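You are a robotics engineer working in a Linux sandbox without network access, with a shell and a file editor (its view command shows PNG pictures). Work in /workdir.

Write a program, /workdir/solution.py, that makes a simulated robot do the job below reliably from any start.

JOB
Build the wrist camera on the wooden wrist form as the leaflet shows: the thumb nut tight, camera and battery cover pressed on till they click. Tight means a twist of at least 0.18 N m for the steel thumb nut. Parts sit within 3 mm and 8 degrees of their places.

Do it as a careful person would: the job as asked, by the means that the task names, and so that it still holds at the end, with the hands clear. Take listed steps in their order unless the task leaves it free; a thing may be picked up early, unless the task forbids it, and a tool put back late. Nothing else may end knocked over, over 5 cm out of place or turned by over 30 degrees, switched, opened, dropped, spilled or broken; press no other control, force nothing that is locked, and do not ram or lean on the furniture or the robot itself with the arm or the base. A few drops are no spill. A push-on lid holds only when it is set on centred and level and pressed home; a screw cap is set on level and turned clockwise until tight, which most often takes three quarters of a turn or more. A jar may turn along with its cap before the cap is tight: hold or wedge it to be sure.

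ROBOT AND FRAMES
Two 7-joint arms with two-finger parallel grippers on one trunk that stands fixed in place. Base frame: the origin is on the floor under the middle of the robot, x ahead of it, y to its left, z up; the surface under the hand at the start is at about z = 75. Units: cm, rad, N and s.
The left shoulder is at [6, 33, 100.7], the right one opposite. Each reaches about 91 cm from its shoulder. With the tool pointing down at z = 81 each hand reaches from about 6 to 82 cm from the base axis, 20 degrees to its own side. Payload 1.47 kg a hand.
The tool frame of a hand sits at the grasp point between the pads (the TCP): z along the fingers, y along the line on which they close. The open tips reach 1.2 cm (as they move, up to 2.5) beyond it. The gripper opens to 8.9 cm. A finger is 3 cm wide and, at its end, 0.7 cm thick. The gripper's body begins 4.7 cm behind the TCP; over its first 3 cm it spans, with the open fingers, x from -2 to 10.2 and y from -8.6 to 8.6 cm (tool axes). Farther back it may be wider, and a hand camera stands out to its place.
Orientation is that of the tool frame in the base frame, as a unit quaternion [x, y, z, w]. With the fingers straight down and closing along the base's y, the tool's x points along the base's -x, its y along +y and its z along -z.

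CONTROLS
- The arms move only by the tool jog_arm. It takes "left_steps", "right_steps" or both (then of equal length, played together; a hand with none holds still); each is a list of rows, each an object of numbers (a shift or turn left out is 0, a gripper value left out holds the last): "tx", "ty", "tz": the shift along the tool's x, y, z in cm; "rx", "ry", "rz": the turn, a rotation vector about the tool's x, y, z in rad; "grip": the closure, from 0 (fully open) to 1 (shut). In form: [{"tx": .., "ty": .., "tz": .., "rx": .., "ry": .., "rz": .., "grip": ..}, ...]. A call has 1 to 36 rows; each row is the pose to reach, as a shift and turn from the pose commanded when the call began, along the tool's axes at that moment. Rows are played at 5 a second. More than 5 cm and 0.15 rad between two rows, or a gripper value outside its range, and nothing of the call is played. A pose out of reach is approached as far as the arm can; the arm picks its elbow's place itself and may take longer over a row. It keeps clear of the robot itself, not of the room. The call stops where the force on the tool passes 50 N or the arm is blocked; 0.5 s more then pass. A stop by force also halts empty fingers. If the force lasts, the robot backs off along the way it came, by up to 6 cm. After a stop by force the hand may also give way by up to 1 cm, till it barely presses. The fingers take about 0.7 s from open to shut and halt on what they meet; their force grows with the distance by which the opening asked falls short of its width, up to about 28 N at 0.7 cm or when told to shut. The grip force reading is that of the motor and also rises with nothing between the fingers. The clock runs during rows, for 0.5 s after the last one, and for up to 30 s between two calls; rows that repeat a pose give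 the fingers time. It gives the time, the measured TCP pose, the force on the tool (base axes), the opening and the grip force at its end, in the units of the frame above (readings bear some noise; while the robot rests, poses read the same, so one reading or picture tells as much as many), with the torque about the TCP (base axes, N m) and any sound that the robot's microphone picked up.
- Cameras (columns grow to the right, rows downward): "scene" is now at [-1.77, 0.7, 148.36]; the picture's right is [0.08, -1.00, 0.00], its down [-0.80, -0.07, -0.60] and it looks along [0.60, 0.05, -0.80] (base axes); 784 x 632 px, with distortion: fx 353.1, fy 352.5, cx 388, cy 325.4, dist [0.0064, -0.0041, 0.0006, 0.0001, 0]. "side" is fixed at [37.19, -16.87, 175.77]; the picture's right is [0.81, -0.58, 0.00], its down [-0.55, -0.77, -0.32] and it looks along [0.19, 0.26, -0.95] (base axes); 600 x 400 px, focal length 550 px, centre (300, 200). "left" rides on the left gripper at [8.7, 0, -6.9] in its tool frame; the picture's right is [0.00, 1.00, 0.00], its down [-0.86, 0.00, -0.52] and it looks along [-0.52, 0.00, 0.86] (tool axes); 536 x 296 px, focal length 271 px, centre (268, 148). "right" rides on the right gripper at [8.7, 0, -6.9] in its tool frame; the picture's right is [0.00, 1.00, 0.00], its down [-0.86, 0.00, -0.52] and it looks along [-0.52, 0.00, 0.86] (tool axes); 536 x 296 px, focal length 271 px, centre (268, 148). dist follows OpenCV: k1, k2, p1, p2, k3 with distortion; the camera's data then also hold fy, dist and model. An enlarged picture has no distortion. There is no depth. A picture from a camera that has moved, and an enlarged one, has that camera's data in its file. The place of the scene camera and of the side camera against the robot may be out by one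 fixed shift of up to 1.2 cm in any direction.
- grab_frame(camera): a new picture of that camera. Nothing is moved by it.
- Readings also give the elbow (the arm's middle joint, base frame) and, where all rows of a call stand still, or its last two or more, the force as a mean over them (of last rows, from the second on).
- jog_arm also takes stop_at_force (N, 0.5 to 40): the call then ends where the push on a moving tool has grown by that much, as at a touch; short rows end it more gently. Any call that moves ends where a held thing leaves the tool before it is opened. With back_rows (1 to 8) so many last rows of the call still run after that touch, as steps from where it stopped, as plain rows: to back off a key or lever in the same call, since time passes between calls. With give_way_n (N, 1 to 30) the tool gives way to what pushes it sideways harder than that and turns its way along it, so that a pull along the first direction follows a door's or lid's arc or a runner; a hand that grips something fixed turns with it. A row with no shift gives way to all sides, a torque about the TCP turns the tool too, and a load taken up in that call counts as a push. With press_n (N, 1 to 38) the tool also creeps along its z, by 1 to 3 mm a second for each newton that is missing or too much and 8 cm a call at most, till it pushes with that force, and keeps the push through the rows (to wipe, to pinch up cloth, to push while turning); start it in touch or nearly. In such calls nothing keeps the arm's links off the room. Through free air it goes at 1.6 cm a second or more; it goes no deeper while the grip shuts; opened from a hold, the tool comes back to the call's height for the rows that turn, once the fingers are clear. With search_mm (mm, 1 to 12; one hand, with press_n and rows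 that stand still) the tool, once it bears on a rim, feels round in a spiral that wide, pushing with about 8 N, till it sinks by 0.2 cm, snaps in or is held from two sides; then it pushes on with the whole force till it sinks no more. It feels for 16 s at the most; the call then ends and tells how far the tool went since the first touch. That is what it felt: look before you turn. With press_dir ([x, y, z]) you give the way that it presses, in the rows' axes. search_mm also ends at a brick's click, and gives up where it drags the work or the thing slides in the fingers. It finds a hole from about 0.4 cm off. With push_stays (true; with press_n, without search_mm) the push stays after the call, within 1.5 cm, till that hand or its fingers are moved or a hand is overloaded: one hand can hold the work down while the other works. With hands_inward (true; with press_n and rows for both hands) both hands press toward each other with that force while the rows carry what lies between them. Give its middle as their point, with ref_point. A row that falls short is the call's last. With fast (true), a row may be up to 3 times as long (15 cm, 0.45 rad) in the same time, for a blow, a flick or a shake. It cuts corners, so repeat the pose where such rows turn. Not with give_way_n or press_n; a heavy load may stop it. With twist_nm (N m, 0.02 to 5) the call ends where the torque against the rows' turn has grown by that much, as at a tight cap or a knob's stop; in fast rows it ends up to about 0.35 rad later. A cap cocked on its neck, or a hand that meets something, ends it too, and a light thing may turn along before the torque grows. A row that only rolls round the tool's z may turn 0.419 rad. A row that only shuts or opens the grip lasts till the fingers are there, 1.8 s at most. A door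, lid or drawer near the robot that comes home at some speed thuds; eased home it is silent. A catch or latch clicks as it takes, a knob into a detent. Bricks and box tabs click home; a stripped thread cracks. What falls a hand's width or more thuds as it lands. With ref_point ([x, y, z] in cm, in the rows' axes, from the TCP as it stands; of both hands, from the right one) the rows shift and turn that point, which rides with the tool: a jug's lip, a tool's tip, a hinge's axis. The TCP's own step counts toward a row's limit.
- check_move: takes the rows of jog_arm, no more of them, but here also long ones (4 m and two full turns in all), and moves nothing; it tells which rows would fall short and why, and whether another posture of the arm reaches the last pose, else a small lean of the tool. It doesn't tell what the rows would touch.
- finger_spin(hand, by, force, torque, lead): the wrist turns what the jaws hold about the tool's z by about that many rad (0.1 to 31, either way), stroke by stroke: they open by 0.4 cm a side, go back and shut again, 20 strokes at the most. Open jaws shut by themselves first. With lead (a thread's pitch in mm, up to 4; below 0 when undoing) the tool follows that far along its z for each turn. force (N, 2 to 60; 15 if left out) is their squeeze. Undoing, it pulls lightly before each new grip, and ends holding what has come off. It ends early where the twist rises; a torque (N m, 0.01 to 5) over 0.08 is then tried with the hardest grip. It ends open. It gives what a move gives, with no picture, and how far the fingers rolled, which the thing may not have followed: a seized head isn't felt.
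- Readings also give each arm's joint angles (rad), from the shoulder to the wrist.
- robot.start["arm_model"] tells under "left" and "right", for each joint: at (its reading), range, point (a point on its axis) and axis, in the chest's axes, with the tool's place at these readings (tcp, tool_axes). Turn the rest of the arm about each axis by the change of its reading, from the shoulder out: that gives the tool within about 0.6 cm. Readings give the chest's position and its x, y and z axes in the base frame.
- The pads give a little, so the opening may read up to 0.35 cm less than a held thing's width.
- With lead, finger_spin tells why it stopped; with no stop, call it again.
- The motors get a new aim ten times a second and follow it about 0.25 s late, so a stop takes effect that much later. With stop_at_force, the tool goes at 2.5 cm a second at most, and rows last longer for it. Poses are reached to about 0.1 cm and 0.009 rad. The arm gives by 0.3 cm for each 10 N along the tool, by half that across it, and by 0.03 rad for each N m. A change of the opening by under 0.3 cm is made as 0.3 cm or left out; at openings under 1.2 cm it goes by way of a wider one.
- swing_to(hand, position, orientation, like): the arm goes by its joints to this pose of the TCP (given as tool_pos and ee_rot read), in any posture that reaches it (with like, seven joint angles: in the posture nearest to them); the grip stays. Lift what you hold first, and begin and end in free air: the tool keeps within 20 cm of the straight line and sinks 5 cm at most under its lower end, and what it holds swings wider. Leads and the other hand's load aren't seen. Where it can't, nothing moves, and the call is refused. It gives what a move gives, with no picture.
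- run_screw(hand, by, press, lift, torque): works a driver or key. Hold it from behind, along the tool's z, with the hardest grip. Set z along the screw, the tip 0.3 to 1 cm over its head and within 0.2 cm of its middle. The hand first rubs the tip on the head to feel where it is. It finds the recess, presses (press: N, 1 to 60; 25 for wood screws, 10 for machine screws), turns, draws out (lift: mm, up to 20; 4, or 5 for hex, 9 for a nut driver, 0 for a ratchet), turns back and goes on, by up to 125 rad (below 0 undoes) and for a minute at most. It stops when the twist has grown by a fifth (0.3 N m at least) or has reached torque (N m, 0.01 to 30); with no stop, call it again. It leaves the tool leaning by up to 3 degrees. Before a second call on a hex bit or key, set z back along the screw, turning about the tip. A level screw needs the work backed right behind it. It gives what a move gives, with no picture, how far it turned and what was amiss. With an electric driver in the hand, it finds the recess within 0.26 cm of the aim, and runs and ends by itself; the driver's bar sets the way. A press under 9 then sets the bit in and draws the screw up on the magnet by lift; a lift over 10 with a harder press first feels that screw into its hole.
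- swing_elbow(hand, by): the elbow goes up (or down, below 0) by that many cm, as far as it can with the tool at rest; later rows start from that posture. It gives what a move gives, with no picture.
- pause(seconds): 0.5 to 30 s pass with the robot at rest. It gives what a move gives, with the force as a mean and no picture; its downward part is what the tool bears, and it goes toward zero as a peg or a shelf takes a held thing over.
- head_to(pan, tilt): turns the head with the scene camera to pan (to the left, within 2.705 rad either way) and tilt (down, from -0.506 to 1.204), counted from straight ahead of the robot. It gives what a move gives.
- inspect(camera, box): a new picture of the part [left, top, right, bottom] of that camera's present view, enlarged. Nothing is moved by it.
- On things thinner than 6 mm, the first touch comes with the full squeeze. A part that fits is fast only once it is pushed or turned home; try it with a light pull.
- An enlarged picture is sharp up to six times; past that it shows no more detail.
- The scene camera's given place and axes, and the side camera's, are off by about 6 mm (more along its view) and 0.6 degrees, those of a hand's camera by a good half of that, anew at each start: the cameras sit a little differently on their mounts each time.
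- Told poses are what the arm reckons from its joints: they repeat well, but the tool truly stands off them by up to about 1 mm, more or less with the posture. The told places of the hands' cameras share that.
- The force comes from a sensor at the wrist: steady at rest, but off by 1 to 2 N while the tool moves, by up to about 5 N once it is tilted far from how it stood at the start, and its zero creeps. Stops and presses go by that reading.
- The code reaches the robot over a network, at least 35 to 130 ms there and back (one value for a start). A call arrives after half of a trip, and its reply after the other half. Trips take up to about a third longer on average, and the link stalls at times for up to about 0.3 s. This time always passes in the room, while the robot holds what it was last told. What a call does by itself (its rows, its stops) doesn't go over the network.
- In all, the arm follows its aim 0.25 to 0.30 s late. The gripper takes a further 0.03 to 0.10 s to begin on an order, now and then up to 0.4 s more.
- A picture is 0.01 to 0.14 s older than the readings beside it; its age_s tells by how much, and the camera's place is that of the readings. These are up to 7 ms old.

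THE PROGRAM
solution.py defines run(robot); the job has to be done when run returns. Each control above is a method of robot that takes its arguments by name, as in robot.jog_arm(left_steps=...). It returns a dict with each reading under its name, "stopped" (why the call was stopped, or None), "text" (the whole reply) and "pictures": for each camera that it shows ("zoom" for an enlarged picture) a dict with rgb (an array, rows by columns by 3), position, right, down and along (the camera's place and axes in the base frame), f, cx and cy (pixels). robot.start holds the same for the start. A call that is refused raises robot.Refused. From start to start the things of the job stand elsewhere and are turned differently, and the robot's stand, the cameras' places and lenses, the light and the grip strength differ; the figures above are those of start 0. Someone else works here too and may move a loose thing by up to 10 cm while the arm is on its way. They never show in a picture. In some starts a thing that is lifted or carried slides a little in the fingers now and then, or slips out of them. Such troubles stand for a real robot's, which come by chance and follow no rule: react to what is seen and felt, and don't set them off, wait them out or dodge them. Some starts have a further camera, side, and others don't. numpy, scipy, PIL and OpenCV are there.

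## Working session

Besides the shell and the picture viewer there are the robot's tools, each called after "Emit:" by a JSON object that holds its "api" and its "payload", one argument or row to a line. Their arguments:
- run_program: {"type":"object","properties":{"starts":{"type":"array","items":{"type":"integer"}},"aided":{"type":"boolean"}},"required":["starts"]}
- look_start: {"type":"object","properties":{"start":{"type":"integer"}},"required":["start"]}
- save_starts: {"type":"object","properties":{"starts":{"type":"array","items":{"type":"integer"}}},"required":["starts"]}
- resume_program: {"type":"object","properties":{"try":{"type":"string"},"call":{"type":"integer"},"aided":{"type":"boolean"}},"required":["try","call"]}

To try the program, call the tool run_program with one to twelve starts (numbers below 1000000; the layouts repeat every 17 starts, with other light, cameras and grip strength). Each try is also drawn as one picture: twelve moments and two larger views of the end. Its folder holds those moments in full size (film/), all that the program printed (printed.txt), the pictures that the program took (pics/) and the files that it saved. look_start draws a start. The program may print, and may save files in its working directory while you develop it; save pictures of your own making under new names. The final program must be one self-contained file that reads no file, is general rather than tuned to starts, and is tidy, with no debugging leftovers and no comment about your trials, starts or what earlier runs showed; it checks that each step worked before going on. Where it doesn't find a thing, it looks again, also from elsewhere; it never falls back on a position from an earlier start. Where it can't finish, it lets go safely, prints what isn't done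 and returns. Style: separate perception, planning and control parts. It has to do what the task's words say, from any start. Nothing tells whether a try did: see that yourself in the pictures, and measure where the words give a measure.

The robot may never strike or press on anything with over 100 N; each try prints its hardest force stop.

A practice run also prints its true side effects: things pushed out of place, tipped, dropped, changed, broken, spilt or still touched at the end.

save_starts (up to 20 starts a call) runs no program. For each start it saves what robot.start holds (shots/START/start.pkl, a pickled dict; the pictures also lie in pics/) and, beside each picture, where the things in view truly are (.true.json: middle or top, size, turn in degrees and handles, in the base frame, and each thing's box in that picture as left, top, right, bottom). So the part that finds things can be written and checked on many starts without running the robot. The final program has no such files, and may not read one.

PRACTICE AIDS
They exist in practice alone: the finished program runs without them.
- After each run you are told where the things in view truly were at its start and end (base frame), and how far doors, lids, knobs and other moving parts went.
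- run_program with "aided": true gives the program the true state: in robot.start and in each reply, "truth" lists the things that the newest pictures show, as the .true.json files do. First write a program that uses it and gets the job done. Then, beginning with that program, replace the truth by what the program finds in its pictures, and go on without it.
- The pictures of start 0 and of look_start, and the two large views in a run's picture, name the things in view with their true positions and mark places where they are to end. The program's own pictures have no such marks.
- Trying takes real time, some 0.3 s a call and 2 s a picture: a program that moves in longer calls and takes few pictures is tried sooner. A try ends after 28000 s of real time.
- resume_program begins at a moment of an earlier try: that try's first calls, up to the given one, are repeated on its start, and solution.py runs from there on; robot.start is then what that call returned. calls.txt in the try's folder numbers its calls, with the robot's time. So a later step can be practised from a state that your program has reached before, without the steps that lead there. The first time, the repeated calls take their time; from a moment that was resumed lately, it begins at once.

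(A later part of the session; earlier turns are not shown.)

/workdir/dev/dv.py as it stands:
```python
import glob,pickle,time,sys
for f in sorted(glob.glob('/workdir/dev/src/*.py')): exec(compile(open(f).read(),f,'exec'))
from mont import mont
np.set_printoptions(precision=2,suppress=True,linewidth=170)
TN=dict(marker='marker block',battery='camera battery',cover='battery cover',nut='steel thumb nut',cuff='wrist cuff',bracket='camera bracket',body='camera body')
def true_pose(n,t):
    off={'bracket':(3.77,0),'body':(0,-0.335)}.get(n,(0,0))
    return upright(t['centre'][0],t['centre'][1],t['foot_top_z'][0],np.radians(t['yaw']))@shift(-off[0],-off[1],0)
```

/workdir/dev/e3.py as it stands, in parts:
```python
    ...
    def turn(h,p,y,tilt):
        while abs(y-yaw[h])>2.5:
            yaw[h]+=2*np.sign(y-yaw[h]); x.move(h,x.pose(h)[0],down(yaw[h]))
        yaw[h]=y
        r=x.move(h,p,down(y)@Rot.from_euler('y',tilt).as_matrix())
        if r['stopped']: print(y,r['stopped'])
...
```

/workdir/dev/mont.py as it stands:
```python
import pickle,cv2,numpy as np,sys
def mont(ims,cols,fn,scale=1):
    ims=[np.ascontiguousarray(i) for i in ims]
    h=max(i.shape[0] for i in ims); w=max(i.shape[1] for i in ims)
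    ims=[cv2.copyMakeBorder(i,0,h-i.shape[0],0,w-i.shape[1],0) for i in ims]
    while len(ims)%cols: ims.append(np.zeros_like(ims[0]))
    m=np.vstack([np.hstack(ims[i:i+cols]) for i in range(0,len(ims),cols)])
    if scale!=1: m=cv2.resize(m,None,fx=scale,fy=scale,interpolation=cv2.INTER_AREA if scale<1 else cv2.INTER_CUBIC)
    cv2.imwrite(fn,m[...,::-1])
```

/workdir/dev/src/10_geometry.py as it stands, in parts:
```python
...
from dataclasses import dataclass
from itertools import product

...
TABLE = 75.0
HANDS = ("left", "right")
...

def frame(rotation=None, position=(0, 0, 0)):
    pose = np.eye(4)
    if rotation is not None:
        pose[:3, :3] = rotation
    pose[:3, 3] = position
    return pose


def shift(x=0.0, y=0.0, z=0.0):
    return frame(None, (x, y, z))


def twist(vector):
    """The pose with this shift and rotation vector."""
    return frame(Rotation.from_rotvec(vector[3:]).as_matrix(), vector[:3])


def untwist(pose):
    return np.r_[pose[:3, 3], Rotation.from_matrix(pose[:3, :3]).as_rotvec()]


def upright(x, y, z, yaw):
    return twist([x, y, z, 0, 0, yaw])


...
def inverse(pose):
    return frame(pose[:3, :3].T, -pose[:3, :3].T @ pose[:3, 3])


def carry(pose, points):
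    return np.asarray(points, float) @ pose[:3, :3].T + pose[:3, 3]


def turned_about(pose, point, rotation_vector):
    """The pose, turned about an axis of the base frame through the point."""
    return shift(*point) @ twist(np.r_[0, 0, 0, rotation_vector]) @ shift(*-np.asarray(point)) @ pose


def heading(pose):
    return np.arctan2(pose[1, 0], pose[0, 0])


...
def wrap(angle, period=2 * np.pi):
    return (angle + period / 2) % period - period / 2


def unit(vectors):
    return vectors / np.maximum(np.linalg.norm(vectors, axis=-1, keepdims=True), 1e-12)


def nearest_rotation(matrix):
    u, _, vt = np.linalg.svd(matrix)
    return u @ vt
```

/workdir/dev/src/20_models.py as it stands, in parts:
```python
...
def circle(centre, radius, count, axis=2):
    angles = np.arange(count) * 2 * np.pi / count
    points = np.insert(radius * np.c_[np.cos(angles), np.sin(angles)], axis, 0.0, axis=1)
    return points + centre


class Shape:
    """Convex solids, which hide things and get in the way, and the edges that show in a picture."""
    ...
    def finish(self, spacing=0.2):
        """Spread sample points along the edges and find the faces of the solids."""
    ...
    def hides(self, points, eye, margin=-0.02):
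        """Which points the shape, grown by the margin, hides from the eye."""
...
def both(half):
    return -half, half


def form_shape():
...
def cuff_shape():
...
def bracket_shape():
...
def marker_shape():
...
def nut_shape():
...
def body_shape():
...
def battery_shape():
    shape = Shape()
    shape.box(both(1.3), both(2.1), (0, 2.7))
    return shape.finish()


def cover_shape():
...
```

```bash
cd /workdir/dev; cat >> src/20_models.py <<'E'
OPENING = 8.88
PAD_HALF_WIDTH = 1.5
CAMERA_MOUNT = frame(nearest_rotation(np.array([[0, -0.8551, -0.5184], [1, 0, 0], [0, -0.5184, 0.8551]])),
                     (8.65, 0, -6.87))


def tip_depth(opening):
    """How far the finger tips reach beyond the TCP; they swing on parallel links."""
    return np.sqrt(5.5 ** 2 - (opening / 2 - 0.9) ** 2) - 2.98


def finger_solids(opening):
    tip, inner, solids = tip_depth(opening), opening / 2, []
    pad = [(inner, tip), (inner + 0.72, tip), (inner + 1.3, tip - 1.2), (inner + 1.3, tip - 4.2), (inner, tip - 4.2)]
    elbow = min(inner + 5.0, 8.7), -3.3 - 0.36 * opening
    knuckle = [(inner, tip - 4.2), (inner + 1.3, tip - 3.8), (inner + 2.2, tip - 4.4), elbow, (elbow[0], -9), (0, -9)]
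    for side, outline in product((-1, 1), (pad, knuckle)):
        solids.append([(x, side * y, z) for x in both(PAD_HALF_WIDTH) for y, z in outline])
    return solids


@lru_cache(maxsize=None)
def fingers_shape(opening):
    shape = Shape()
    for corners in finger_solids(opening):
        shape.solid(corners)
    return shape.finish()


@lru_cache(maxsize=None)
def hand_points(opening):
    """Points all over the lower side of the gripper and its camera, in the tool frame."""
    points = []
    for corners in np.array(finger_solids(opening)[0::2]), np.array(finger_solids(opening)[1::2]):
        for outline in corners[:, :corners.shape[1] // 2]:
            edge = np.concatenate([np.linspace(a, b, 5) for a, b in zip(outline, outline[1:])])
            points += [edge + (x, 0, 0) for x in np.linspace(0, 2 * PAD_HALF_WIDTH, 6)]
    slabs = ((both(2.1), both(5.4), -4.7), (both(4.0), both(5.6), -7.7), ((4, 10.3), both(1.8), -5.8),
             (both(5.0), both(6.0), -14.0))
    for xs, ys, z in slabs:
        points.append(list(product(np.linspace(*xs, 8), np.linspace(*ys, 13), [z])))
    return np.concatenate(points)


@dataclass(frozen=True)
class Grip:
    """Where the pads take a part: their middle (x, y), the height of the tips, the width held, the room
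    left on each side on the way in, and the tool's headings against the part (at 0 it closes along y)."""
    x: float
    y: float
    tips: float
    width: float
    room: float
    headings: tuple
    for_fitting: bool = True


@dataclass(frozen=True)
class Tint:
    """A colour against that of the table, as ranges of log(red/green), log(blue/green) and log(green)."""
    red: tuple
    blue: tuple
    light: tuple


@dataclass(frozen=True, eq=False)
class Thing:
    """`period` is the turn after which it looks the same; `spot` is a level patch of it (x, y, z, radius)
    that shows its tint. A part's `seat` is its pose on the thing named by `base`, and `entry` how far above
    the seat it first meets that thing."""
    name: str
    shape: Shape
    period: float
    tint: Tint
    spot: tuple
    grips: tuple = ()
    base: str = ""
    seat: np.ndarray = None
    entry: float = 0.0


def greyish(darkest, lightest):
    return Tint((-0.26, -0.03), (0.19, 0.55), (darkest, lightest))


WOOD = Tint((-0.07, 0.09), (-0.16, 0.17), (-1.0, 0.7))
PAPER = greyish(-0.35, 1.0)
ALONG_Y, ALONG_X = (0, np.pi), both(np.pi / 2)
ANY_WAY = tuple(np.arange(12) * np.pi / 6)
FULL_TURN = 2 * np.pi

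FORM = Thing("wrist form", form_shape(), FULL_TURN, Tint((0.1, 0.45), (-0.35, 0.25), (-2.2, 0.2)), (0, -3, 2.5, 5.5))
CUFF = Thing("wrist cuff", cuff_shape(), np.pi, greyish(-1.3, 0.45), (0, 0, 3.5, 2.0),
             (Grip(0, 0, 5.35, 0.57, 1.3, ANY_WAY),),
             FORM.name, upright(0, 0, 2.1, np.pi / 2), 3.7)
BRACKET = Thing("camera bracket", bracket_shape(), FULL_TURN, Tint((0.33, 0.9), (-0.7, 0.1), (-1.6, 0.4)),
                (5.5, 0, 0.6, 2.6),
                (Grip(7.195, 0, 0.6, 4.69, 0.6, ALONG_X), Grip(7.195, 3.73, 0.6, 0.22, 0.8, ALONG_Y, False)),
                CUFF.name, upright(0, 0, 3.9, np.pi), 4.9)
MARKER = Thing("marker block", marker_shape(), np.pi, greyish(-0.6, 1.0), (0, 0, 3.2, 2.0),
               (Grip(0, 0, 0.9, 4.4, 0.6, ALONG_X + ALONG_Y),),
               BRACKET.name, shift(z=0.4), 4.5)
NUT = Thing("thumb nut", nut_shape(), 0.0, greyish(-1.0, 1.0), (0, 0, 1.5, 1.1),
            (Grip(0, 0, 0.25, 2.76, 0.6, ANY_WAY),),
            MARKER.name, shift(z=3.2), 1.3)
BODY = Thing("camera body", body_shape(), FULL_TURN, greyish(-3.0, -0.35), (0, 0, 2.5, 2.0),
             (Grip(0, 0, 1.55, 4.0, 0.6, ALONG_X), Grip(0, -0.335, 0.8, 7.65, 0.6, ALONG_Y, False)),
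             BRACKET.name, shift(7.195, 0, 0.4), 1.3)
BATTERY = Thing("battery", battery_shape(), np.pi, Tint((-1.2, -0.3), (0.5, 1.3), (-1.6, 0.5)), (0, 0, 2.4, 1.2),
                (Grip(0, 0, 1.8, 2.6, 0.6, ALONG_X), Grip(0, 0, 1.8, 4.2, 0.6, ALONG_Y)),
                BODY.name, shift(z=1.6), 1.9)
COVER = Thing("battery cover", cover_shape(), np.pi, greyish(-3.0, 1.0), (0, 0, 1.5, 2.0),
              (Grip(0, 0, 0.3, 4.0, 0.6, ALONG_X), Grip(0, 0, 0.3, 5.6, 0.6, ALONG_Y)),
              BODY.name, shift(z=3.2), 1.1)
PARTS = (CUFF, BRACKET, MARKER, NUT, BODY, BATTERY, COVER)
THINGS = {thing.name: thing for thing in (FORM, *PARTS)}


E
sed -i 's/^from itertools import product/from functools import cached_property, lru_cache\nfrom itertools import product/' src/10_geometry.py
cat > src/30_perception.py <<'E'
# ======================================================================================
# Perception: pictures in, poses out. Nothing here moves the robot.
# ======================================================================================

def told_camera(picture):
    axes = np.c_[picture["right"], picture["down"], picture["along"]]
    return frame(nearest_rotation(axes), picture["position"])


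class Camera:
    """What has been learnt about a hand's camera: how it sits on its mount and how it shows the table."""

    def __init__(self):
        self.correction = np.eye(4)
        self.table_colour = None

    def learn_table(self, view):
        colours = view.colours[:view.height * 3 // 5].reshape(-1, 3)
        self.table_colour = np.median(colours[(colours[:, 1] < -0.12) & (colours[:, 0] < 0.3)], axis=0)


class View:
    """One picture of a hand's camera, with the pose of the tool and the opening of the fingers."""

    def __init__(self, picture, camera, opening):
        self.rgb, self.camera = picture["rgb"], camera
        self.height, self.width = self.rgb.shape[:2]
        self.focal = picture["f"]
        self.centre = np.array([picture["cx"], picture["cy"]]) - 0.5
        self.told = told_camera(picture)
        self.tool = self.told @ inverse(CAMERA_MOUNT)
        self.blockers = [(fingers_shape(round(opening, 1)), self.tool)]

    @property
    def pose(self):
        return self.told @ self.camera.correction

    def project(self, points):
        local = carry(inverse(self.pose), points)
        return self.centre + self.focal * local[..., :2] / local[..., 2:].clip(1e-3)

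    def scale(self, point):
        """Pixels per cm at the point."""
        return self.focal / max(1.0, carry(inverse(self.pose), point)[2])

    def shows(self, points, others=()):
        """Which points are in the picture and not behind the fingers or the other (shape, pose) pairs."""
        pixels = self.project(points)
        shown = ((pixels > 3) & (pixels < (self.width - 4, self.height - 4))).all(1)
        eye = self.pose[:3, 3]
        for group, margin in ((self.blockers, 0.12), (others, -0.02)):
            for shape, pose in group:
                back = inverse(pose)
                local, local_eye = carry(back, points), carry(back, eye)
                near = np.linalg.norm(np.cross(unit(local_eye - local), shape.middle - local), axis=1) < shape.radius + 0.2
                near &= shown
                shown[near] = ~shape.hides(local[near], local_eye, margin)
        return shown

    @cached_property
    def logs(self):
        """The picture on a log scale, so that dark edges count too: lightly and more strongly smoothed."""
        logs = np.log(self.rgb.astype(np.float32) + 25)
        return [cv2.GaussianBlur(logs, (0, 0), blur) for blur in (0.7, 1.4)]

    @cached_property
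    def colours(self):
        red, green, blue = cv2.split(np.log(cv2.GaussianBlur(self.rgb.astype(np.float32), (0, 0), 0.9) + 8))
        return np.dstack([red - green, blue - green, green])

    def tinted(self, tint):
        low, high = np.array([tint.red, tint.blue, tint.light]).T + self.camera.table_colour
        return ((self.colours > low) & (self.colours < high)).all(2)

    @cached_property
    def ridges(self):
        """Thin edges: their strength from 0 to 1 and the direction across them, in eighths of a half turn."""
        across = cv2.Sobel(self.logs[0], cv2.CV_32F, 1, 0) / 8
        down = cv2.Sobel(self.logs[0], cv2.CV_32F, 0, 1) / 8
        xx, yy, xy = (across * across).sum(2), (down * down).sum(2), (across * down).sum(2)
        angle = 0.5 * np.arctan2(2 * xy, xx - yy)
        power = xx + yy
        columns, rows = np.meshgrid(np.arange(self.width, dtype=np.float32), np.arange(self.height, dtype=np.float32))
        for side in (-1, 1):
            beside = cv2.remap(xx + yy, columns + side * np.cos(angle), rows + side * np.sin(angle), cv2.INTER_LINEAR)
            power = np.where(power >= beside, power, 0)
        return power / (power + 0.06 ** 2), angle * 8 / np.pi

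    def edge_maps(self, slack):
        """For each of eight directions, how near a pixel is to an edge that runs that way."""
        strength, direction = self.ridges
        maps = []
        for index in range(8):
            edges = ((strength > 0.4) & (np.abs(wrap(direction - index, 8)) < 0.95)).astype(np.uint8)
            distance = cv2.distanceTransform(1 - edges, cv2.DIST_L2, 3)
            maps.append(np.exp(-0.5 * (distance.clip(0, 10 * slack) / slack) ** 2))
        return np.array(maps)


def visible_edges(view, shape, pose, others=()):
    """The shape's edge points that the view shows: places, pixels, directions in the picture and weights."""
    points, tangents = carry(pose, shape.points), shape.tangents @ pose[:3, :3].T
    points = points + shape.flanks[:, None] * unit(np.cross(tangents, points - view.pose[:3, 3]))
    shown = view.shows(points, [(shape, pose), *others])
    points, tangents, weights = points[shown], tangents[shown], shape.weights[shown]
    pixels = view.project(points)
    runs = (view.project(points + 0.01 * tangents) - pixels) / 0.01
    lengths = np.linalg.norm(runs, axis=1) / view.scale(carry(pose, shape.middle))
    return points, pixels, unit(runs), weights * lengths.clip(0, 1)


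@dataclass
class Matches:
    """Model points, each with the plane through the camera and the picture's edge next to it."""
    points: np.ndarray
    normals: np.ndarray
    misses: np.ndarray
    weights: np.ndarray
    strengths: np.ndarray

    def trust(self, reach):
        return self.weights * self.strengths / (1 + (self.misses / (0.35 * reach)) ** 2) / 0.04 ** 2

    def slopes(self, origin):
        """How the misses change as the points shift and turn about the origin."""
        return np.c_[self.normals, np.cross(self.points - origin, self.normals)]


def match_edges(view, shape, pose, reach, others=()):
    """Look for the picture's edges within `reach` cm across the shape's edges."""
    points, pixels, along, weights = visible_edges(view, shape, pose, others)
    if not len(points):
        return Matches(points, points, weights, weights, weights)
    across = along[:, ::-1] * (-1, 1)
    scale = view.scale(carry(pose, shape.middle))
    span = max(2.5, reach * scale)
    step = max(0.5, span / 20)
    offsets = np.arange(-int(span / step) - 2, int(span / step) + 3) * step
    spread = np.linspace(-1, 1, 5) * max(1.5, 0.07 * scale)
    grid = (pixels[:, None, None] + offsets[:, None, None] * across[:, None, None]
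            + spread[:, None] * along[:, None, None]).astype(np.float32)
    profiles = cv2.remap(view.logs[int(step > 0.9)], grid.reshape(len(points), -1, 2), None, cv2.INTER_LINEAR,
                         borderMode=cv2.BORDER_REPLICATE).reshape(len(points), len(offsets), -1, 3).mean(2)
    slope = np.linalg.norm(profiles[:, 2:] - profiles[:, :-2], axis=2) / (2 * step)
    before, middle, after = slope[:, :-2], slope[:, 1:-1], slope[:, 2:]
    peaks = np.where((middle >= before) & (middle > after), middle, 0)
    strengths = peaks ** 2 / (peaks ** 2 + 0.04 ** 2)
    offsets = offsets[2:-2]
    column = (strengths * peaks ** 0.25 * np.exp(-2 * (offsets / span) ** 2)).argmax(1)
    best = np.arange(len(points)), column
    curvature = np.minimum(before[best] - 2 * middle[best] + after[best], -1e-9)
    found = offsets[column] + step * np.clip(0.5 * (before[best] - after[best]) / curvature, -0.5, 0.5)
    edge = pixels + found[:, None] * across - view.centre
    normals = unit(np.c_[across, -(across * edge).sum(1) / view.focal]) @ view.pose[:3, :3].T
    misses = ((points - view.pose[:3, 3]) * normals).sum(1)
    return Matches(points, normals, misses, weights, strengths[best])


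@dataclass
class Fit:
    """`support` is the share of the shape's visible edges that the pictures bear out; `seen` is their amount."""
    pose: np.ndarray
    support: float
    seen: float


ON_TABLE = (2.0, 2.0, 0.03, 1e-4, 1e-4, 1.0)
COARSE_TO_FINE = (0.5, 0.35, 0.25, 0.18, 0.12, 0.1, 0.1)


def fit_pose(shape, guess, views, others=(), leeway=ON_TABLE, reaches=COARSE_TO_FINE, tolerance=0.05):
    """Move the shape till its edges lie on those of the pictures. `leeway` is how far the guess may be
    off in shifts along and turns about the base axes."""
    pose, moved, prior = guess, np.zeros(6), np.diag(np.array(leeway) ** -2.0)
    for reach in reaches:
        origin = carry(pose, shape.middle)
        normal, pull = prior.copy(), prior @ moved
        for view in views:
            matches = match_edges(view, shape, pose, reach, others)
            slopes = matches.slopes(origin)
            weighted = slopes.T * matches.trust(reach)
            normal += weighted @ slopes
            pull += weighted @ matches.misses
        step = -np.linalg.solve(normal, pull)
        moved += step
        pose = shift(*step[:3]) @ turned_about(pose, origin, step[3:])
    return Fit(pose, *edge_support(shape, pose, views, others, tolerance))


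def edge_support(shape, pose, views, others, tolerance):
    borne = seen = 0.0
    for view in views:
        slack = max(tolerance, 0.6 / view.scale(pose[:3, 3]))
        matches = match_edges(view, shape, pose, 2 * slack, others)
        borne += np.sum(matches.weights * matches.strengths * np.exp(-0.5 * (matches.misses / slack) ** 2))
        seen += matches.weights.sum()
    return borne / max(seen, 1e-6), seen / shape.weights.sum()


def calibrate(camera, shape, pose, views, others):
    """Find the camera's true seat on its mount together with the pose of a thing seen from all sides."""
    leeway = np.array([2.0, 2.0, 0.1, 1e-4, 1e-4, 1.0, 0.4, 0.4, 0.4, 0.008, 0.008, 0.008])
    prior = np.diag(leeway ** -2.0) * 10
    moved = np.r_[np.zeros(6), untwist(camera.correction)]
    for reach in (0.9, 0.7, 0.5, 0.4, 0.3, 0.2, 0.15, 0.12, 0.12, 0.12):
        origin = pose[:3, 3]
        normal, pull = prior.copy(), prior @ moved
        for view in views:
            matches = match_edges(view, shape, pose, reach, others)
            of_camera = -matches.slopes(view.pose[:3, 3]) @ np.kron(np.eye(2), view.pose[:3, :3])
            slopes = np.c_[matches.slopes(origin), of_camera]
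            weighted = slopes.T * matches.trust(reach)
            normal += weighted @ slopes
            pull += weighted @ matches.misses
        step = -np.linalg.solve(normal, pull)
        moved += step
        pose = shift(*step[:3]) @ turned_about(pose, origin, step[3:6])
        camera.correction = camera.correction @ twist(step[6:])
    return Fit(pose, *edge_support(shape, pose, views, others, 0.05))


def sweep(thing, view, place, radius, others=(), keep=3):
    """The best few upright poses that put the thing's spot within the radius of the place."""
    spot = np.array(thing.spot[:3])
    step = max(0.25, radius / 7)
    shifts = np.array([(x, y, 0) for x, y in product(np.arange(-radius, radius + 0.01, step), repeat=2)])
    centre = np.r_[place[:2], TABLE + spot[2]]
    slides = view.project(centre + shifts) - view.project(centre)
    maps = view.edge_maps(max(1.2, 0.8 * step * view.scale(centre)))
    count = max(1, int(thing.period * min(thing.shape.radius, 6.0) / 0.55))
    ranked = []
    for yaw in np.arange(count) * thing.period / count:
        pose = upright(*centre, yaw) @ shift(*-spot)
        _, pixels, along, weights = visible_edges(view, thing.shape, pose, others)
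        if weights.sum() < 0.12 * thing.shape.weights.sum():
            continue
        direction = np.round(np.arctan2(along[:, 0], -along[:, 1]) * 8 / np.pi).astype(int) % 8
        at = np.round(pixels + slides[:, None]).astype(int).clip(0, (view.width - 1, view.height - 1))
        scores = maps[direction, at[..., 1], at[..., 0]] @ weights / weights.sum()
        ranked.append((scores.max(), yaw, shift(*shifts[scores.argmax()]) @ pose))
    chosen = []
    for _, yaw, pose in sorted(ranked, key=lambda entry: -entry[0]):
        if len(chosen) < keep and all(abs(wrap(yaw - other, thing.period)) > 0.4 for other, _ in chosen):
            chosen.append((yaw, pose))
    return [pose for _, pose in chosen]


def silhouette(view, shape, pose):
    mask = np.zeros((view.height, view.width), np.uint8)
    for solid in shape.solids:
        pixels = view.project(carry(pose, solid)).clip(-5000, 5000)
        cv2.fillConvexPoly(mask, cv2.convexHull(np.round(pixels * 8).astype(np.int32)), 1, shift=3)
    return mask


def colour_support(thing, pose, views, others=()):
    """How well the thing's outline is filled with its tint and surrounded by something else."""
    inside, outside = [], []
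    for view in views:
        mask = silhouette(view, thing.shape, pose)
        free = np.ones_like(mask, bool)
        for shape, other in (*view.blockers, *others):
            free &= silhouette(view, shape, other) == 0
        distance = cv2.distanceTransform(1 - mask, cv2.DIST_L2, 3) / view.scale(pose[:3, 3])
        tinted = view.tinted(thing.tint)
        inside.append(tinted[(mask > 0) & free])
        outside.append(tinted[(distance > 0.3) & (distance < 0.9) & free])
    inside, outside = np.concatenate(inside), np.concatenate(outside)
    return inside.sum() / max(1, len(inside)) - outside.sum() / max(1, len(outside))


class TableMap:
    """The pictures of a survey, laid out on the table as seen from above."""
    CELL = 0.4
    XS, YS = np.arange(20, 100, CELL), np.arange(-52, 52, CELL)

    def __init__(self, views):
        self.views = views
        self.cells = np.stack(np.meshgrid(self.XS, self.YS, indexing="ij"), -1)

    def laid_out(self, view, tint, height):
        """For each cell at this height, whether the view shows it, and whether in the tint."""
        points = np.insert(self.cells, 2, TABLE + height, axis=2)
        pixels = view.project(points).astype(np.float32)
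        clear = 1 - cv2.dilate(silhouette(view, *view.blockers[0]), np.ones((21, 21), np.uint8))
        layers = np.dstack([clear, clear * view.tinted(tint)])
        return cv2.split(cv2.remap(layers, pixels, None, cv2.INTER_NEAREST).astype(np.float32))

    def disc(self, radius):
        size = 2 * int(radius / self.CELL) + 1
        return cv2.getStructuringElement(cv2.MORPH_ELLIPSE, (size, size))

    @cached_property
    def bare(self):
        """The cells that some view shows as bare table."""
        return np.max([self.laid_out(view, WOOD, 0)[1] for view in self.views], axis=0)

    @cached_property
    def leaflet_feet(self):
        """For each y, the x at which a standing leaflet begins."""
        paper = np.max([self.laid_out(view, PAPER, 0)[1] for view in self.views], axis=0) * (1 - self.bare)
        paper = cv2.morphologyEx(paper, cv2.MORPH_CLOSE, self.disc(0.8))
        paper = cv2.morphologyEx(paper, cv2.MORPH_OPEN, np.ones((3, int(9 / self.CELL)), np.uint8))
        paper[self.XS < 65] = 0
        feet = np.where(paper.any(0), self.XS[paper.argmax(0)], 1e3).astype(np.float32)[None]
        feet = cv2.morphologyEx(feet, cv2.MORPH_OPEN, np.ones((1, int(14 / self.CELL)), np.uint8))
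        return cv2.erode(feet, np.ones((1, int(4 / self.CELL)), np.uint8))[0]

    def candidates(self, thing, limit=10):
        """Places where a patch of the thing's tint and size stands out."""
        height, radius = thing.spot[2:]
        inner, outer = self.disc(radius).astype(np.float32), self.disc(radius * 1.5 + 2).astype(np.float32)
        total, count = 0, 0
        for view in self.views:
            shown, tinted = self.laid_out(view, thing.tint, height)
            filled = cv2.filter2D(tinted, -1, inner / inner.sum())
            around = cv2.filter2D(tinted, -1, outer / outer.sum())
            usable = cv2.filter2D(shown, -1, inner / inner.sum()) > 0.8
            total, count = total + usable * (filled - 0.7 * around), count + usable
        score = (total / np.maximum(count, 1)).astype(np.float32)
        score[self.XS[:, None] > self.leaflet_feet + 1] = 0
        places = []
        while len(places) < limit and score.max() > 0.25:
            place = self.cells[np.unravel_index(score.argmax(), score.shape)]
            score[np.linalg.norm(self.cells - place, axis=2) < radius + 2] = 0
            places.append(place)
        return places


def recognise(thing, place, views, radius, others=()):
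    """The best fit of the thing near the place, and how convincing it is from 0 to 1."""
    spot = np.r_[place[:2], TABLE + thing.spot[2]]
    probe = circle(spot, thing.spot[3], 8)
    views = sorted(views, key=lambda view: -view.shows(probe, others).mean() ** 2 * view.scale(spot))
    view = views[0]
    fits = [fit_pose(thing.shape, pose, [view], others, reaches=(0.6, 0.4, 0.25, 0.15))
            for pose in sweep(thing, view, place, radius, others)]
    rated = [(fit.support * colour_support(thing, fit.pose, [view], others), fit) for fit in fits]
    return max(rated, key=lambda entry: entry[0], default=(0.0, None))


E
cat > t3.py <<'E'
from dv import *
TH=dict(marker=MARKER,battery=BATTERY,cover=COVER,nut=NUT,cuff=CUFF,bracket=BRACKET,body=BODY)
def load(s):
    out,tr=pickle.load(open(f'sv/{s}.pkl','rb')); cams={h:Camera() for h in HANDS}
    V=[View(o['full'],cams[o['hand']],8.88) for o in out]
    for v in V[:2]: v.camera.learn_table(v)
    Z=[View(t,cams[o['hand']],8.88) for o in out for t in o['tiles']]
    return V,Z,tr
if __name__=='__main__':
  for s in map(int,sys.argv[1:]):
    V,Z,tr=load(s); t0=time.time(); M=TableMap(V)
    r=[recognise(FORM,p,V,2.5) for p in M.candidates(FORM,3)]
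    f=max(r,key=lambda e:e[0])[1]; oth=[(FORM.shape,f.pose)]
    lf=tr['leaflet']
    o=f'{s} form {[round(float(a),2) for a,b in r]} {f.pose[:2,3]} {np.degrees(heading(f.pose)):.0f} foot {np.interp(lf["centre"][1],M.YS,M.leaflet_feet)-(lf["centre"][0]-9.65):.1f} |'
    for n,th in TH.items():
        T=true_pose(n,tr[TN[n]]); good=(0,99);bad=0; c=M.candidates(th)
        for p in c:
            a,fit=recognise(th,p,V,1.75,oth)
            if fit is None: continue
            e=np.linalg.norm(fit.pose[:2,3]-T[:2,3]); ey=abs(wrap(heading(fit.pose)-heading(T),th.period)) if th.period else 0
            if e<1.5 and ey<.15: good=max(good,(a,e))
            else: bad=max(bad,a)
        o+=f' {n[:3]} {len(c)} {good[0]:.2f}/{bad:.2f}'+('!!' if good[0]<bad+.1 else '')
    print(o,f'{time.time()-t0:.0f}s',flush=True)
E
export OMP_NUM_THREADS=1 OPENBLAS_NUM_THREADS=1; (python3 t3.py $(seq 17 25) > o1 2>&1 & python3 t3.py $(seq 26 33) > o2 2>&1; wait); cat o1 o2
```

```text
17 form [0.69, 0.14, 0.03] [59.    1.81] 1 foot 1.7 | mar 10 0.60/0.26 bat 2 0.53/0.00 cov 10 0.69/0.34 nut 10 0.41/0.22 cuf 10 0.64/0.34 bra 3 0.64/0.12 bod 9 0.55/0.15 9s
18 form [0.75, 0.19, 0.03] [58.67  1.8 ] -0 foot 0.9 | mar 10 0.61/0.32 bat 2 0.65/0.00 cov 10 0.67/0.28 nut 10 0.40/0.30!! cuf 10 0.75/0.30 bra 3 0.50/0.26 bod 9 0.00/0.54!! 10s
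19 form [0.71, 0.23, 0.08] [63.71  7.31] 0 foot 0.9 | mar 10 0.60/0.32 bat 2 0.63/0.00 cov 10 0.56/0.25 nut 10 0.38/0.24 cuf 10 0.68/0.25 bra 3 0.38/0.17 bod 4 0.00/0.49!! 8s
20 form [0.68, 0.18, 0.03] [63.2  -2.99] 0 foot 0.7 | mar 10 0.67/0.26 bat 2 0.47/0.00 cov 10 0.63/0.31 nut 10 0.44/0.36!! cuf 10 0.62/0.39 bra 3 0.61/0.23 bod 5 0.29/0.49!! 8s
21 form [0.79, 0.06, 0.25] [63.3  -8.16] 0 foot 0.3 | mar 10 0.61/0.20 bat 3 0.76/0.09 cov 10 0.59/0.39 nut 10 0.00/0.28!! cuf 10 0.59/0.31 bra 3 0.43/0.12 bod 5 0.44/0.14 8s
22 form [0.61, 0.13, 0.06] [63.86  7.2 ] 0 foot 1.5 | mar 10 0.65/0.28 bat 3 0.66/0.02 cov 10 0.72/0.23 nut 10 0.44/0.18 cuf 10 0.68/0.40 bra 3 0.43/0.10 bod 5 0.00/0.35!! 8s
23 form [0.67, 0.1, 0.07] [58.39 -3.25] 0 foot 1.2 | mar 10 0.64/0.29 bat 2 0.66/0.16 cov 10 0.73/0.33 nut 10 0.39/0.09 cuf 10 0.65/0.38 bra 2 0.52/0.07 bod 10 0.34/0.26!! 9s
24 form [0.41, 0.23, 0.03] [68.4   1.52] 0 foot 0.6 | mar 10 0.62/0.20 bat 2 0.64/0.11 cov 10 0.77/0.31 nut 10 0.00/0.17!! cuf 10 0.50/0.30 bra 3 0.54/0.22 bod 4 0.26/0.52!! 7s
25 form [0.61, 0.21, 0.03] [63.93 11.71] -0 foot 0.4 | mar 10 0.73/0.40 bat 3 0.54/0.02 cov 10 0.72/0.39 nut 10 0.45/0.27 cuf 10 0.72/0.28 bra 3 0.61/0.07 bod 6 0.47/0.14 8s
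26 form [0.41, 0.17, 0.03] [58.4   1.69] 0 foot 1.2 | mar 10 0.70/0.29 bat 1 0.53/0.00 cov 10 0.63/0.26 nut 10 0.36/0.35!! cuf 10 0.66/0.30 bra 3 0.42/0.10 bod 9 0.47/0.18 9s
27 form [0.39, 0.22, 0.06] [58.76  1.06] -0 foot 1.1 | mar 10 0.59/0.28 bat 2 0.63/0.00 cov 10 0.77/0.31 nut 10 0.43/0.24 cuf 10 0.67/0.30 bra 3 0.51/0.16 bod 10 0.60/0.38 9s
28 form [0.66, 0.16, 0.04] [58.74  1.83] -0 foot 0.4 | mar 10 0.84/0.20 bat 2 0.53/0.00 cov 10 0.58/0.34 nut 10 0.38/0.30!! cuf 10 0.68/0.24 bra 3 0.30/0.15 bod 7 0.51/0.08 9s
29 form [0.75, 0.2, 0.04] [57.82 -2.85] 0 foot 0.4 | mar 10 0.76/0.23 bat 2 0.62/0.00 cov 10 0.72/0.35 nut 10 0.38/0.14 cuf 10 0.60/0.42 bra 3 0.62/0.22 bod 10 0.49/0.16 9s
30 form [0.71, 0.22, 0.06] [58.83 11.7 ] -0 foot 1.8 | mar 10 0.62/0.50 bat 2 0.70/0.00 cov 10 0.60/0.25 nut 10 0.37/0.21 cuf 10 0.78/0.34 bra 3 0.67/0.10 bod 4 0.57/0.36 8s
31 form [0.29, 0.14, 0.07] [59.13  1.57] -0 foot 0.7 | mar 10 0.57/0.24 bat 2 0.35/0.00 cov 10 0.73/0.33 nut 10 0.37/0.31!! cuf 10 0.59/0.35 bra 3 0.45/0.10 bod 8 0.37/0.10 9s
32 form [0.71, 0.15, 0.03] [58.62  1.8 ] 0 foot 0.5 | mar 10 0.71/0.23 bat 2 0.54/0.00 cov 10 0.77/0.31 nut 10 0.44/0.15 cuf 10 0.55/0.34 bra 3 0.53/0.07 bod 9 0.00/0.43!! 9s
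33 form [0.38, 0.24, 0.03] [63.93 -3.16] 0 foot 2.3 | mar 10 0.51/0.38 bat 2 0.49/0.00 cov 10 0.58/0.25 nut 10 0.00/0.14!! cuf 10 0.65/0.27 bra 3 0.58/0.11 bod 8 0.53/0.14 8s
```

```bash
cd /workdir/dev; python3 - <<'E'
import re
s=open('src/30_perception.py').read()
i=s.index('class TableMap:')
s=s[:i]+'''def recognise(thing, place, view, radius, others=()):
    """The best upright fit of the thing near the place, after how convincing it is from 0 to 1."""
    rated = [(0.0, None)]
    for guess in sweep(thing, view, place, radius, others):
        fit = fit_pose(thing.shape, guess, [view], others, reaches=(0.6, 0.4, 0.25, 0.15, 0.1))
        colour = colour_support(thing, fit.pose, view, others)
        rated.append((fit.support * np.clip(colour / 0.5, 0, 1) * min(1.0, fit.seen / 0.3), fit.pose))
    return max(rated, key=lambda entry: entry[0])


class TableMap:
    """Wide views laid out on the table as seen from above: where it is bare and where leaflets stand."""
    CELL = 0.4
    XS, YS = np.arange(20, 100, CELL), np.arange(-50, 50, CELL)
    CELLS = np.stack(np.meshgrid(XS, YS, indexing="ij"), -1)

    def __init__(self):
        self.bare = np.zeros(self.CELLS.shape[:2], np.float32)
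        self.paper = np.zeros_like(self.bare)
        self.leaflet_feet = np.full(len(self.YS), 1e3)

    def laid_out(self, view, tint, height):
        """For each cell at this height, whether the view shows it, and whether in the tint."""
        pixels = view.project(np.insert(self.CELLS, 2, TABLE + height, axis=2)).astype(np.float32)
        clear = 1 - cv2.dilate(silhouette(view, *view.blockers[0]), np.ones((21, 21), np.uint8))
        layers = np.dstack([clear, clear * view.tinted(tint)])
        return cv2.split(cv2.remap(layers, pixels, None, cv2.INTER_NEAREST).astype(np.float32))

    def disc(self, radius):
        size = 2 * int(radius / self.CELL) + 1
        return cv2.getStructuringElement(cv2.MORPH_ELLIPSE, (size, size))

    def add(self, view):
        self.bare = np.maximum(self.bare, self.laid_out(view, WOOD, 0)[1])
        self.paper = np.maximum(self.paper, self.laid_out(view, PAPER, 0)[1])
        paper = cv2.morphologyEx(self.paper * (1 - self.bare), cv2.MORPH_CLOSE, self.disc(0.8))
        paper = cv2.morphologyEx(paper, cv2.MORPH_OPEN, np.ones((3, int(9 / self.CELL)), np.uint8))
        paper[self.XS < 65] = 0
        feet = np.where(paper.any(0), self.XS[paper.argmax(0)], 1e3).astype(np.float32)[None]
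        feet = cv2.morphologyEx(feet, cv2.MORPH_OPEN, np.ones((1, int(14 / self.CELL)), np.uint8))
        self.leaflet_feet = cv2.erode(feet, np.ones((1, int(4 / self.CELL)), np.uint8))[0] - 1.0

    def leaflet_gap(self, points):
        """How far the points are in front of the leaflets, which lean back."""
        columns = np.searchsorted(self.YS, points[:, 1]).clip(0, len(self.YS) - 1)
        return self.leaflet_feet[columns] + 0.4 * (points[:, 2] - TABLE) - points[:, 0]

    def is_bare(self, place, radius):
        return self.bare[np.linalg.norm(self.CELLS - place[:2], axis=2) < radius].mean() > 0.97

    def candidates(self, view, things):
        """Places where the view shows a patch of a thing's tint and size, each with the things it may be."""
        places = []
        for thing in things:
            height, radius = thing.spot[2:]
            inner, outer = self.disc(radius).astype(np.float32), self.disc(radius * 1.5 + 2).astype(np.float32)
            shown, tinted = self.laid_out(view, thing.tint, height)
            score = cv2.filter2D(tinted, -1, inner / inner.sum()) - 0.7 * cv2.filter2D(tinted, -1, outer / outer.sum())
            score[cv2.filter2D(shown, -1, inner / inner.sum()) < 0.8] = 0
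            score[self.XS[:, None] > self.leaflet_feet + 0.5] = 0
            for _ in range(12):
                if score.max() < 0.3:
                    break
                place = self.CELLS[np.unravel_index(score.argmax(), score.shape)]
                score[np.linalg.norm(self.CELLS - place, axis=2) < radius + 3] = 0
                group = next((group for group in places if np.linalg.norm(group[0][1] - place) < 3), None)
                if group is None:
                    places.append(group := [])
                group.append((thing, place))
        return places


def assign(sightings, taken=()):
    """From (rating, thing, pose) sightings the best pose of each thing, no two in one place."""
    found, places = {}, [carry(pose, thing.shape.middle) for thing, pose in taken]
    for rating, thing, pose in sorted(sightings, key=lambda entry: -entry[0]):
        if rating > CONVINCING and thing.name not in found:
            place = carry(pose, thing.shape.middle)
            if all(np.linalg.norm((place - other)[:2]) > 3 for other in places):
                found[thing.name] = pose
                places.append(place)
    return found


'''
i=s.index('def colour_support'); j=s.index('def recognise')
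s=s[:i]+'''def colour_support(thing, pose, view, others=()):
    """How well the thing's outline is filled with its tint and surrounded by something else."""
    mask = silhouette(view, thing.shape, pose)
    free = np.all([silhouette(view, *blocker) == 0 for blocker in view.blockers], axis=0)
    distance = cv2.distanceTransform(1 - mask, cv2.DIST_L2, 3) / view.scale(pose[:3, 3])
    tinted = view.tinted(thing.tint)
    inside, outside = tinted[(mask > 0) & free], tinted[(distance > 0.3) & (distance < 0.9) & free]
    return inside.sum() / max(1, len(inside)) - outside.sum() / max(1, len(outside))


'''+s[j:]
s=s.replace("colour_support(thing, pose, view, others=())","colour_support(thing, pose, view)").replace("colour_support(thing, fit.pose, view, others)","colour_support(thing, fit.pose, view)")
s=s.replace("ON_TABLE = (","CONVINCING = 0.5\nON_TABLE = (")
open('src/30_perception.py','w').write(s)
E
cat > t3.py <<'E'
from dv import *
TH=dict(marker=MARKER,battery=BATTERY,cover=COVER,nut=NUT,cuff=CUFF,bracket=BRACKET,body=BODY)
def fakezoom(o,v,place,rad):
    c=np.r_[place,TABLE+2]; k=min(3,296/2/(rad*v.scale(c))); u=v.project(c)+.5
    p=dict(o['full']); p['f']=v.focal*k; p['cx']=268+(268-u[0])*k; p['cy']=148+(148-u[1])*k
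    im=np.zeros((296,536,3),np.uint8)
    for t in o['tiles']:
        s=p['f']/t['f']; A=np.array([[s,0,p['cx']-.5-s*(t['cx']-.5)],[0,s,p['cy']-.5-s*(t['cy']-.5)]])
        w=cv2.warpAffine(t['rgb'],A,(536,296),flags=cv2.INTER_LINEAR,borderMode=cv2.BORDER_REPLICATE); m=cv2.dilate(cv2.warpAffine(np.ones((296,536),np.uint8),A,(536,296),flags=cv2.INTER_NEAREST),np.ones((3,3),np.uint8))
        im[m>0]=w[m>0]
    p['rgb']=im; return View(p,v.camera,8.88)
if __name__=='__main__':
  for s in map(int,sys.argv[1:]):
    out,tr=pickle.load(open(f'sv/{s}.pkl','rb')); cams={h:Camera() for h in HANDS}
    V=[View(o['full'],cams[o['hand']],8.88) for o in out]
    t0=time.time(); M=TableMap(); S=[]; nz=0
    for v in V[:2]: v.camera.learn_table(v)
    oth=[]
    for o,v in zip(out,V):
        M.add(v)
        for things in ([FORM],PARTS):
          for g in M.candidates(v,things):
            z=fakezoom(o,v,g[0][1],max(t.shape.radius for t,p in g)+2); nz+=1
            for t,p in g:
                a,T=recognise(t,p,z,2.5 if t is FORM else 1.75,oth if t is not FORM else ()); S.append((a,t,T))
          f=assign(S)
          if FORM.name in f: oth=[(FORM.shape,f[FORM.name])]
    o=f'{s} z{nz} n{len(S)} form {sorted([round(float(a),2) for a,t,T in S if t is FORM])[::-1][:4]}|'
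    for n,th in TH.items():
        T=true_pose(n,tr[TN[n]]); good=0;bad=0;flip=0
        for a,t,P in S:
            if t is not th or P is None: continue
            e=np.linalg.norm(P[:2,3]-T[:2,3]); ey=abs(wrap(heading(P)-heading(T),th.period)) if th.period else 0
            if e<1.5 and ey<.15: good=max(good,a)
            else: bad=max(bad,a)
        o+=f' {n[:3]} {good:.2f}/{bad:.2f}'+('!!' if good<bad+.1 else '')
    print(o,f'{time.time()-t0:.0f}s',flush=True)
E
export OMP_NUM_THREADS=1 OPENBLAS_NUM_THREADS=1; (python3 t3.py $(seq 17 25) > o1 2>&1 & python3 t3.py $(seq 26 33) > o2 2>&1; wait); cat o1 o2
```

```text
17 z99 n219 form [0.38, 0.33, 0.28, 0.26]| mar 0.82/0.29 bat 0.84/0.00 cov 0.90/0.48 nut 0.74/0.50 cuf 0.81/0.47 bra 0.78/0.15 bod 0.78/0.28 35s
18 z88 n211 form [0.72, 0.36, 0.32, 0.32]| mar 0.90/0.44 bat 0.87/0.32 cov 0.90/0.45 nut 0.86/0.37 cuf 0.85/0.34 bra 0.83/0.27 bod 0.86/0.83!! 35s
19 z78 n193 form [0.74, 0.71, 0.27, 0.26]| mar 0.89/0.42 bat 0.85/0.00 cov 0.90/0.50 nut 0.76/0.36 cuf 0.83/0.36 bra 0.76/0.25 bod 0.84/0.62 32s
20 z80 n186 form [0.71, 0.69, 0.34, 0.3]| mar 0.80/0.36 bat 0.86/0.32 cov 0.86/0.45 nut 0.91/0.51 cuf 0.88/0.47 bra 0.00/0.45!! bod 0.79/0.57 31s
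21 z74 n185 form [0.78, 0.49, 0.36, 0.26]| mar 0.91/0.49 bat 0.92/0.00 cov 0.96/0.55 nut 0.83/0.57 cuf 0.88/0.41 bra 0.62/0.31 bod 0.90/0.63 29s
22 z84 n210 form [0.42, 0.34, 0.27, 0.27]| mar 0.87/0.37 bat 0.87/0.33 cov 0.90/0.59 nut 0.72/0.52 cuf 0.84/0.38 bra 0.45/0.23 bod 0.80/0.30 29s
23 z79 n194 form [0.74, 0.73, 0.34, 0.32]| mar 0.87/0.40 bat 0.86/0.17 cov 0.90/0.47 nut 0.75/0.35 cuf 0.86/0.40 bra 0.60/0.18 bod 0.82/0.37 31s
24 z97 n205 form [0.42, 0.41, 0.3, 0.29]| mar 0.85/0.38 bat 0.87/0.00 cov 0.90/0.56 nut 0.88/0.43 cuf 0.86/0.42 bra 0.56/0.24 bod 0.80/0.50 33s
25 z82 n202 form [0.74, 0.73, 0.23, 0.23]| mar 0.89/0.43 bat 0.90/0.00 cov 0.93/0.52 nut 0.88/0.42 cuf 0.82/0.39 bra 0.83/0.13 bod 0.86/0.32 32s
26 z89 n203 form [0.68, 0.45, 0.29, 0.24]| mar 0.84/0.37 bat 0.86/0.00 cov 0.88/0.51 nut 0.79/0.30 cuf 0.83/0.32 bra 0.78/0.24 bod 0.87/0.78!! 33s
27 z82 n203 form [0.35, 0.33, 0.33, 0.27]| mar 0.91/0.40 bat 0.91/0.37 cov 0.94/0.50 nut 0.83/0.38 cuf 0.73/0.37 bra 0.73/0.42 bod 0.82/0.73!! 33s
28 z94 n216 form [0.61, 0.36, 0.33, 0.32]| mar 0.91/0.42 bat 0.85/0.35 cov 0.89/0.51 nut 0.75/0.47 cuf 0.89/0.44 bra 0.71/0.16 bod 0.80/0.21 36s
29 z93 n207 form [0.71, 0.68, 0.39, 0.34]| mar 0.87/0.38 bat 0.84/0.00 cov 0.82/0.55 nut 0.78/0.38 cuf 0.79/0.43 bra 0.77/0.29 bod 0.77/0.36 35s
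30 z86 n205 form [0.54, 0.35, 0.35, 0.34]| mar 0.83/0.37 bat 0.85/0.29 cov 0.79/0.40 nut 0.87/0.47 cuf 0.78/0.40 bra 0.30/0.24!! bod 0.74/0.47 32s
31 z93 n216 form [0.63, 0.59, 0.35, 0.24]| mar 0.80/0.38 bat 0.71/0.37 cov 0.83/0.51 nut 0.72/0.45 cuf 0.83/0.38 bra 0.74/0.14 bod 0.68/0.50 34s
32 z89 n207 form [0.46, 0.39, 0.36, 0.29]| mar 0.91/0.33 bat 0.78/0.00 cov 0.92/0.46 nut 0.76/0.29 cuf 0.82/0.38 bra 0.77/0.39 bod 0.80/0.44 32s
33 z78 n190 form [0.5, 0.36, 0.33, 0.31]| mar 0.78/0.34 bat 0.76/0.00 cov 0.80/0.45 nut 0.72/0.35 cuf 0.59/0.39 bra 0.79/0.21 bod 0.71/0.23 30s
```

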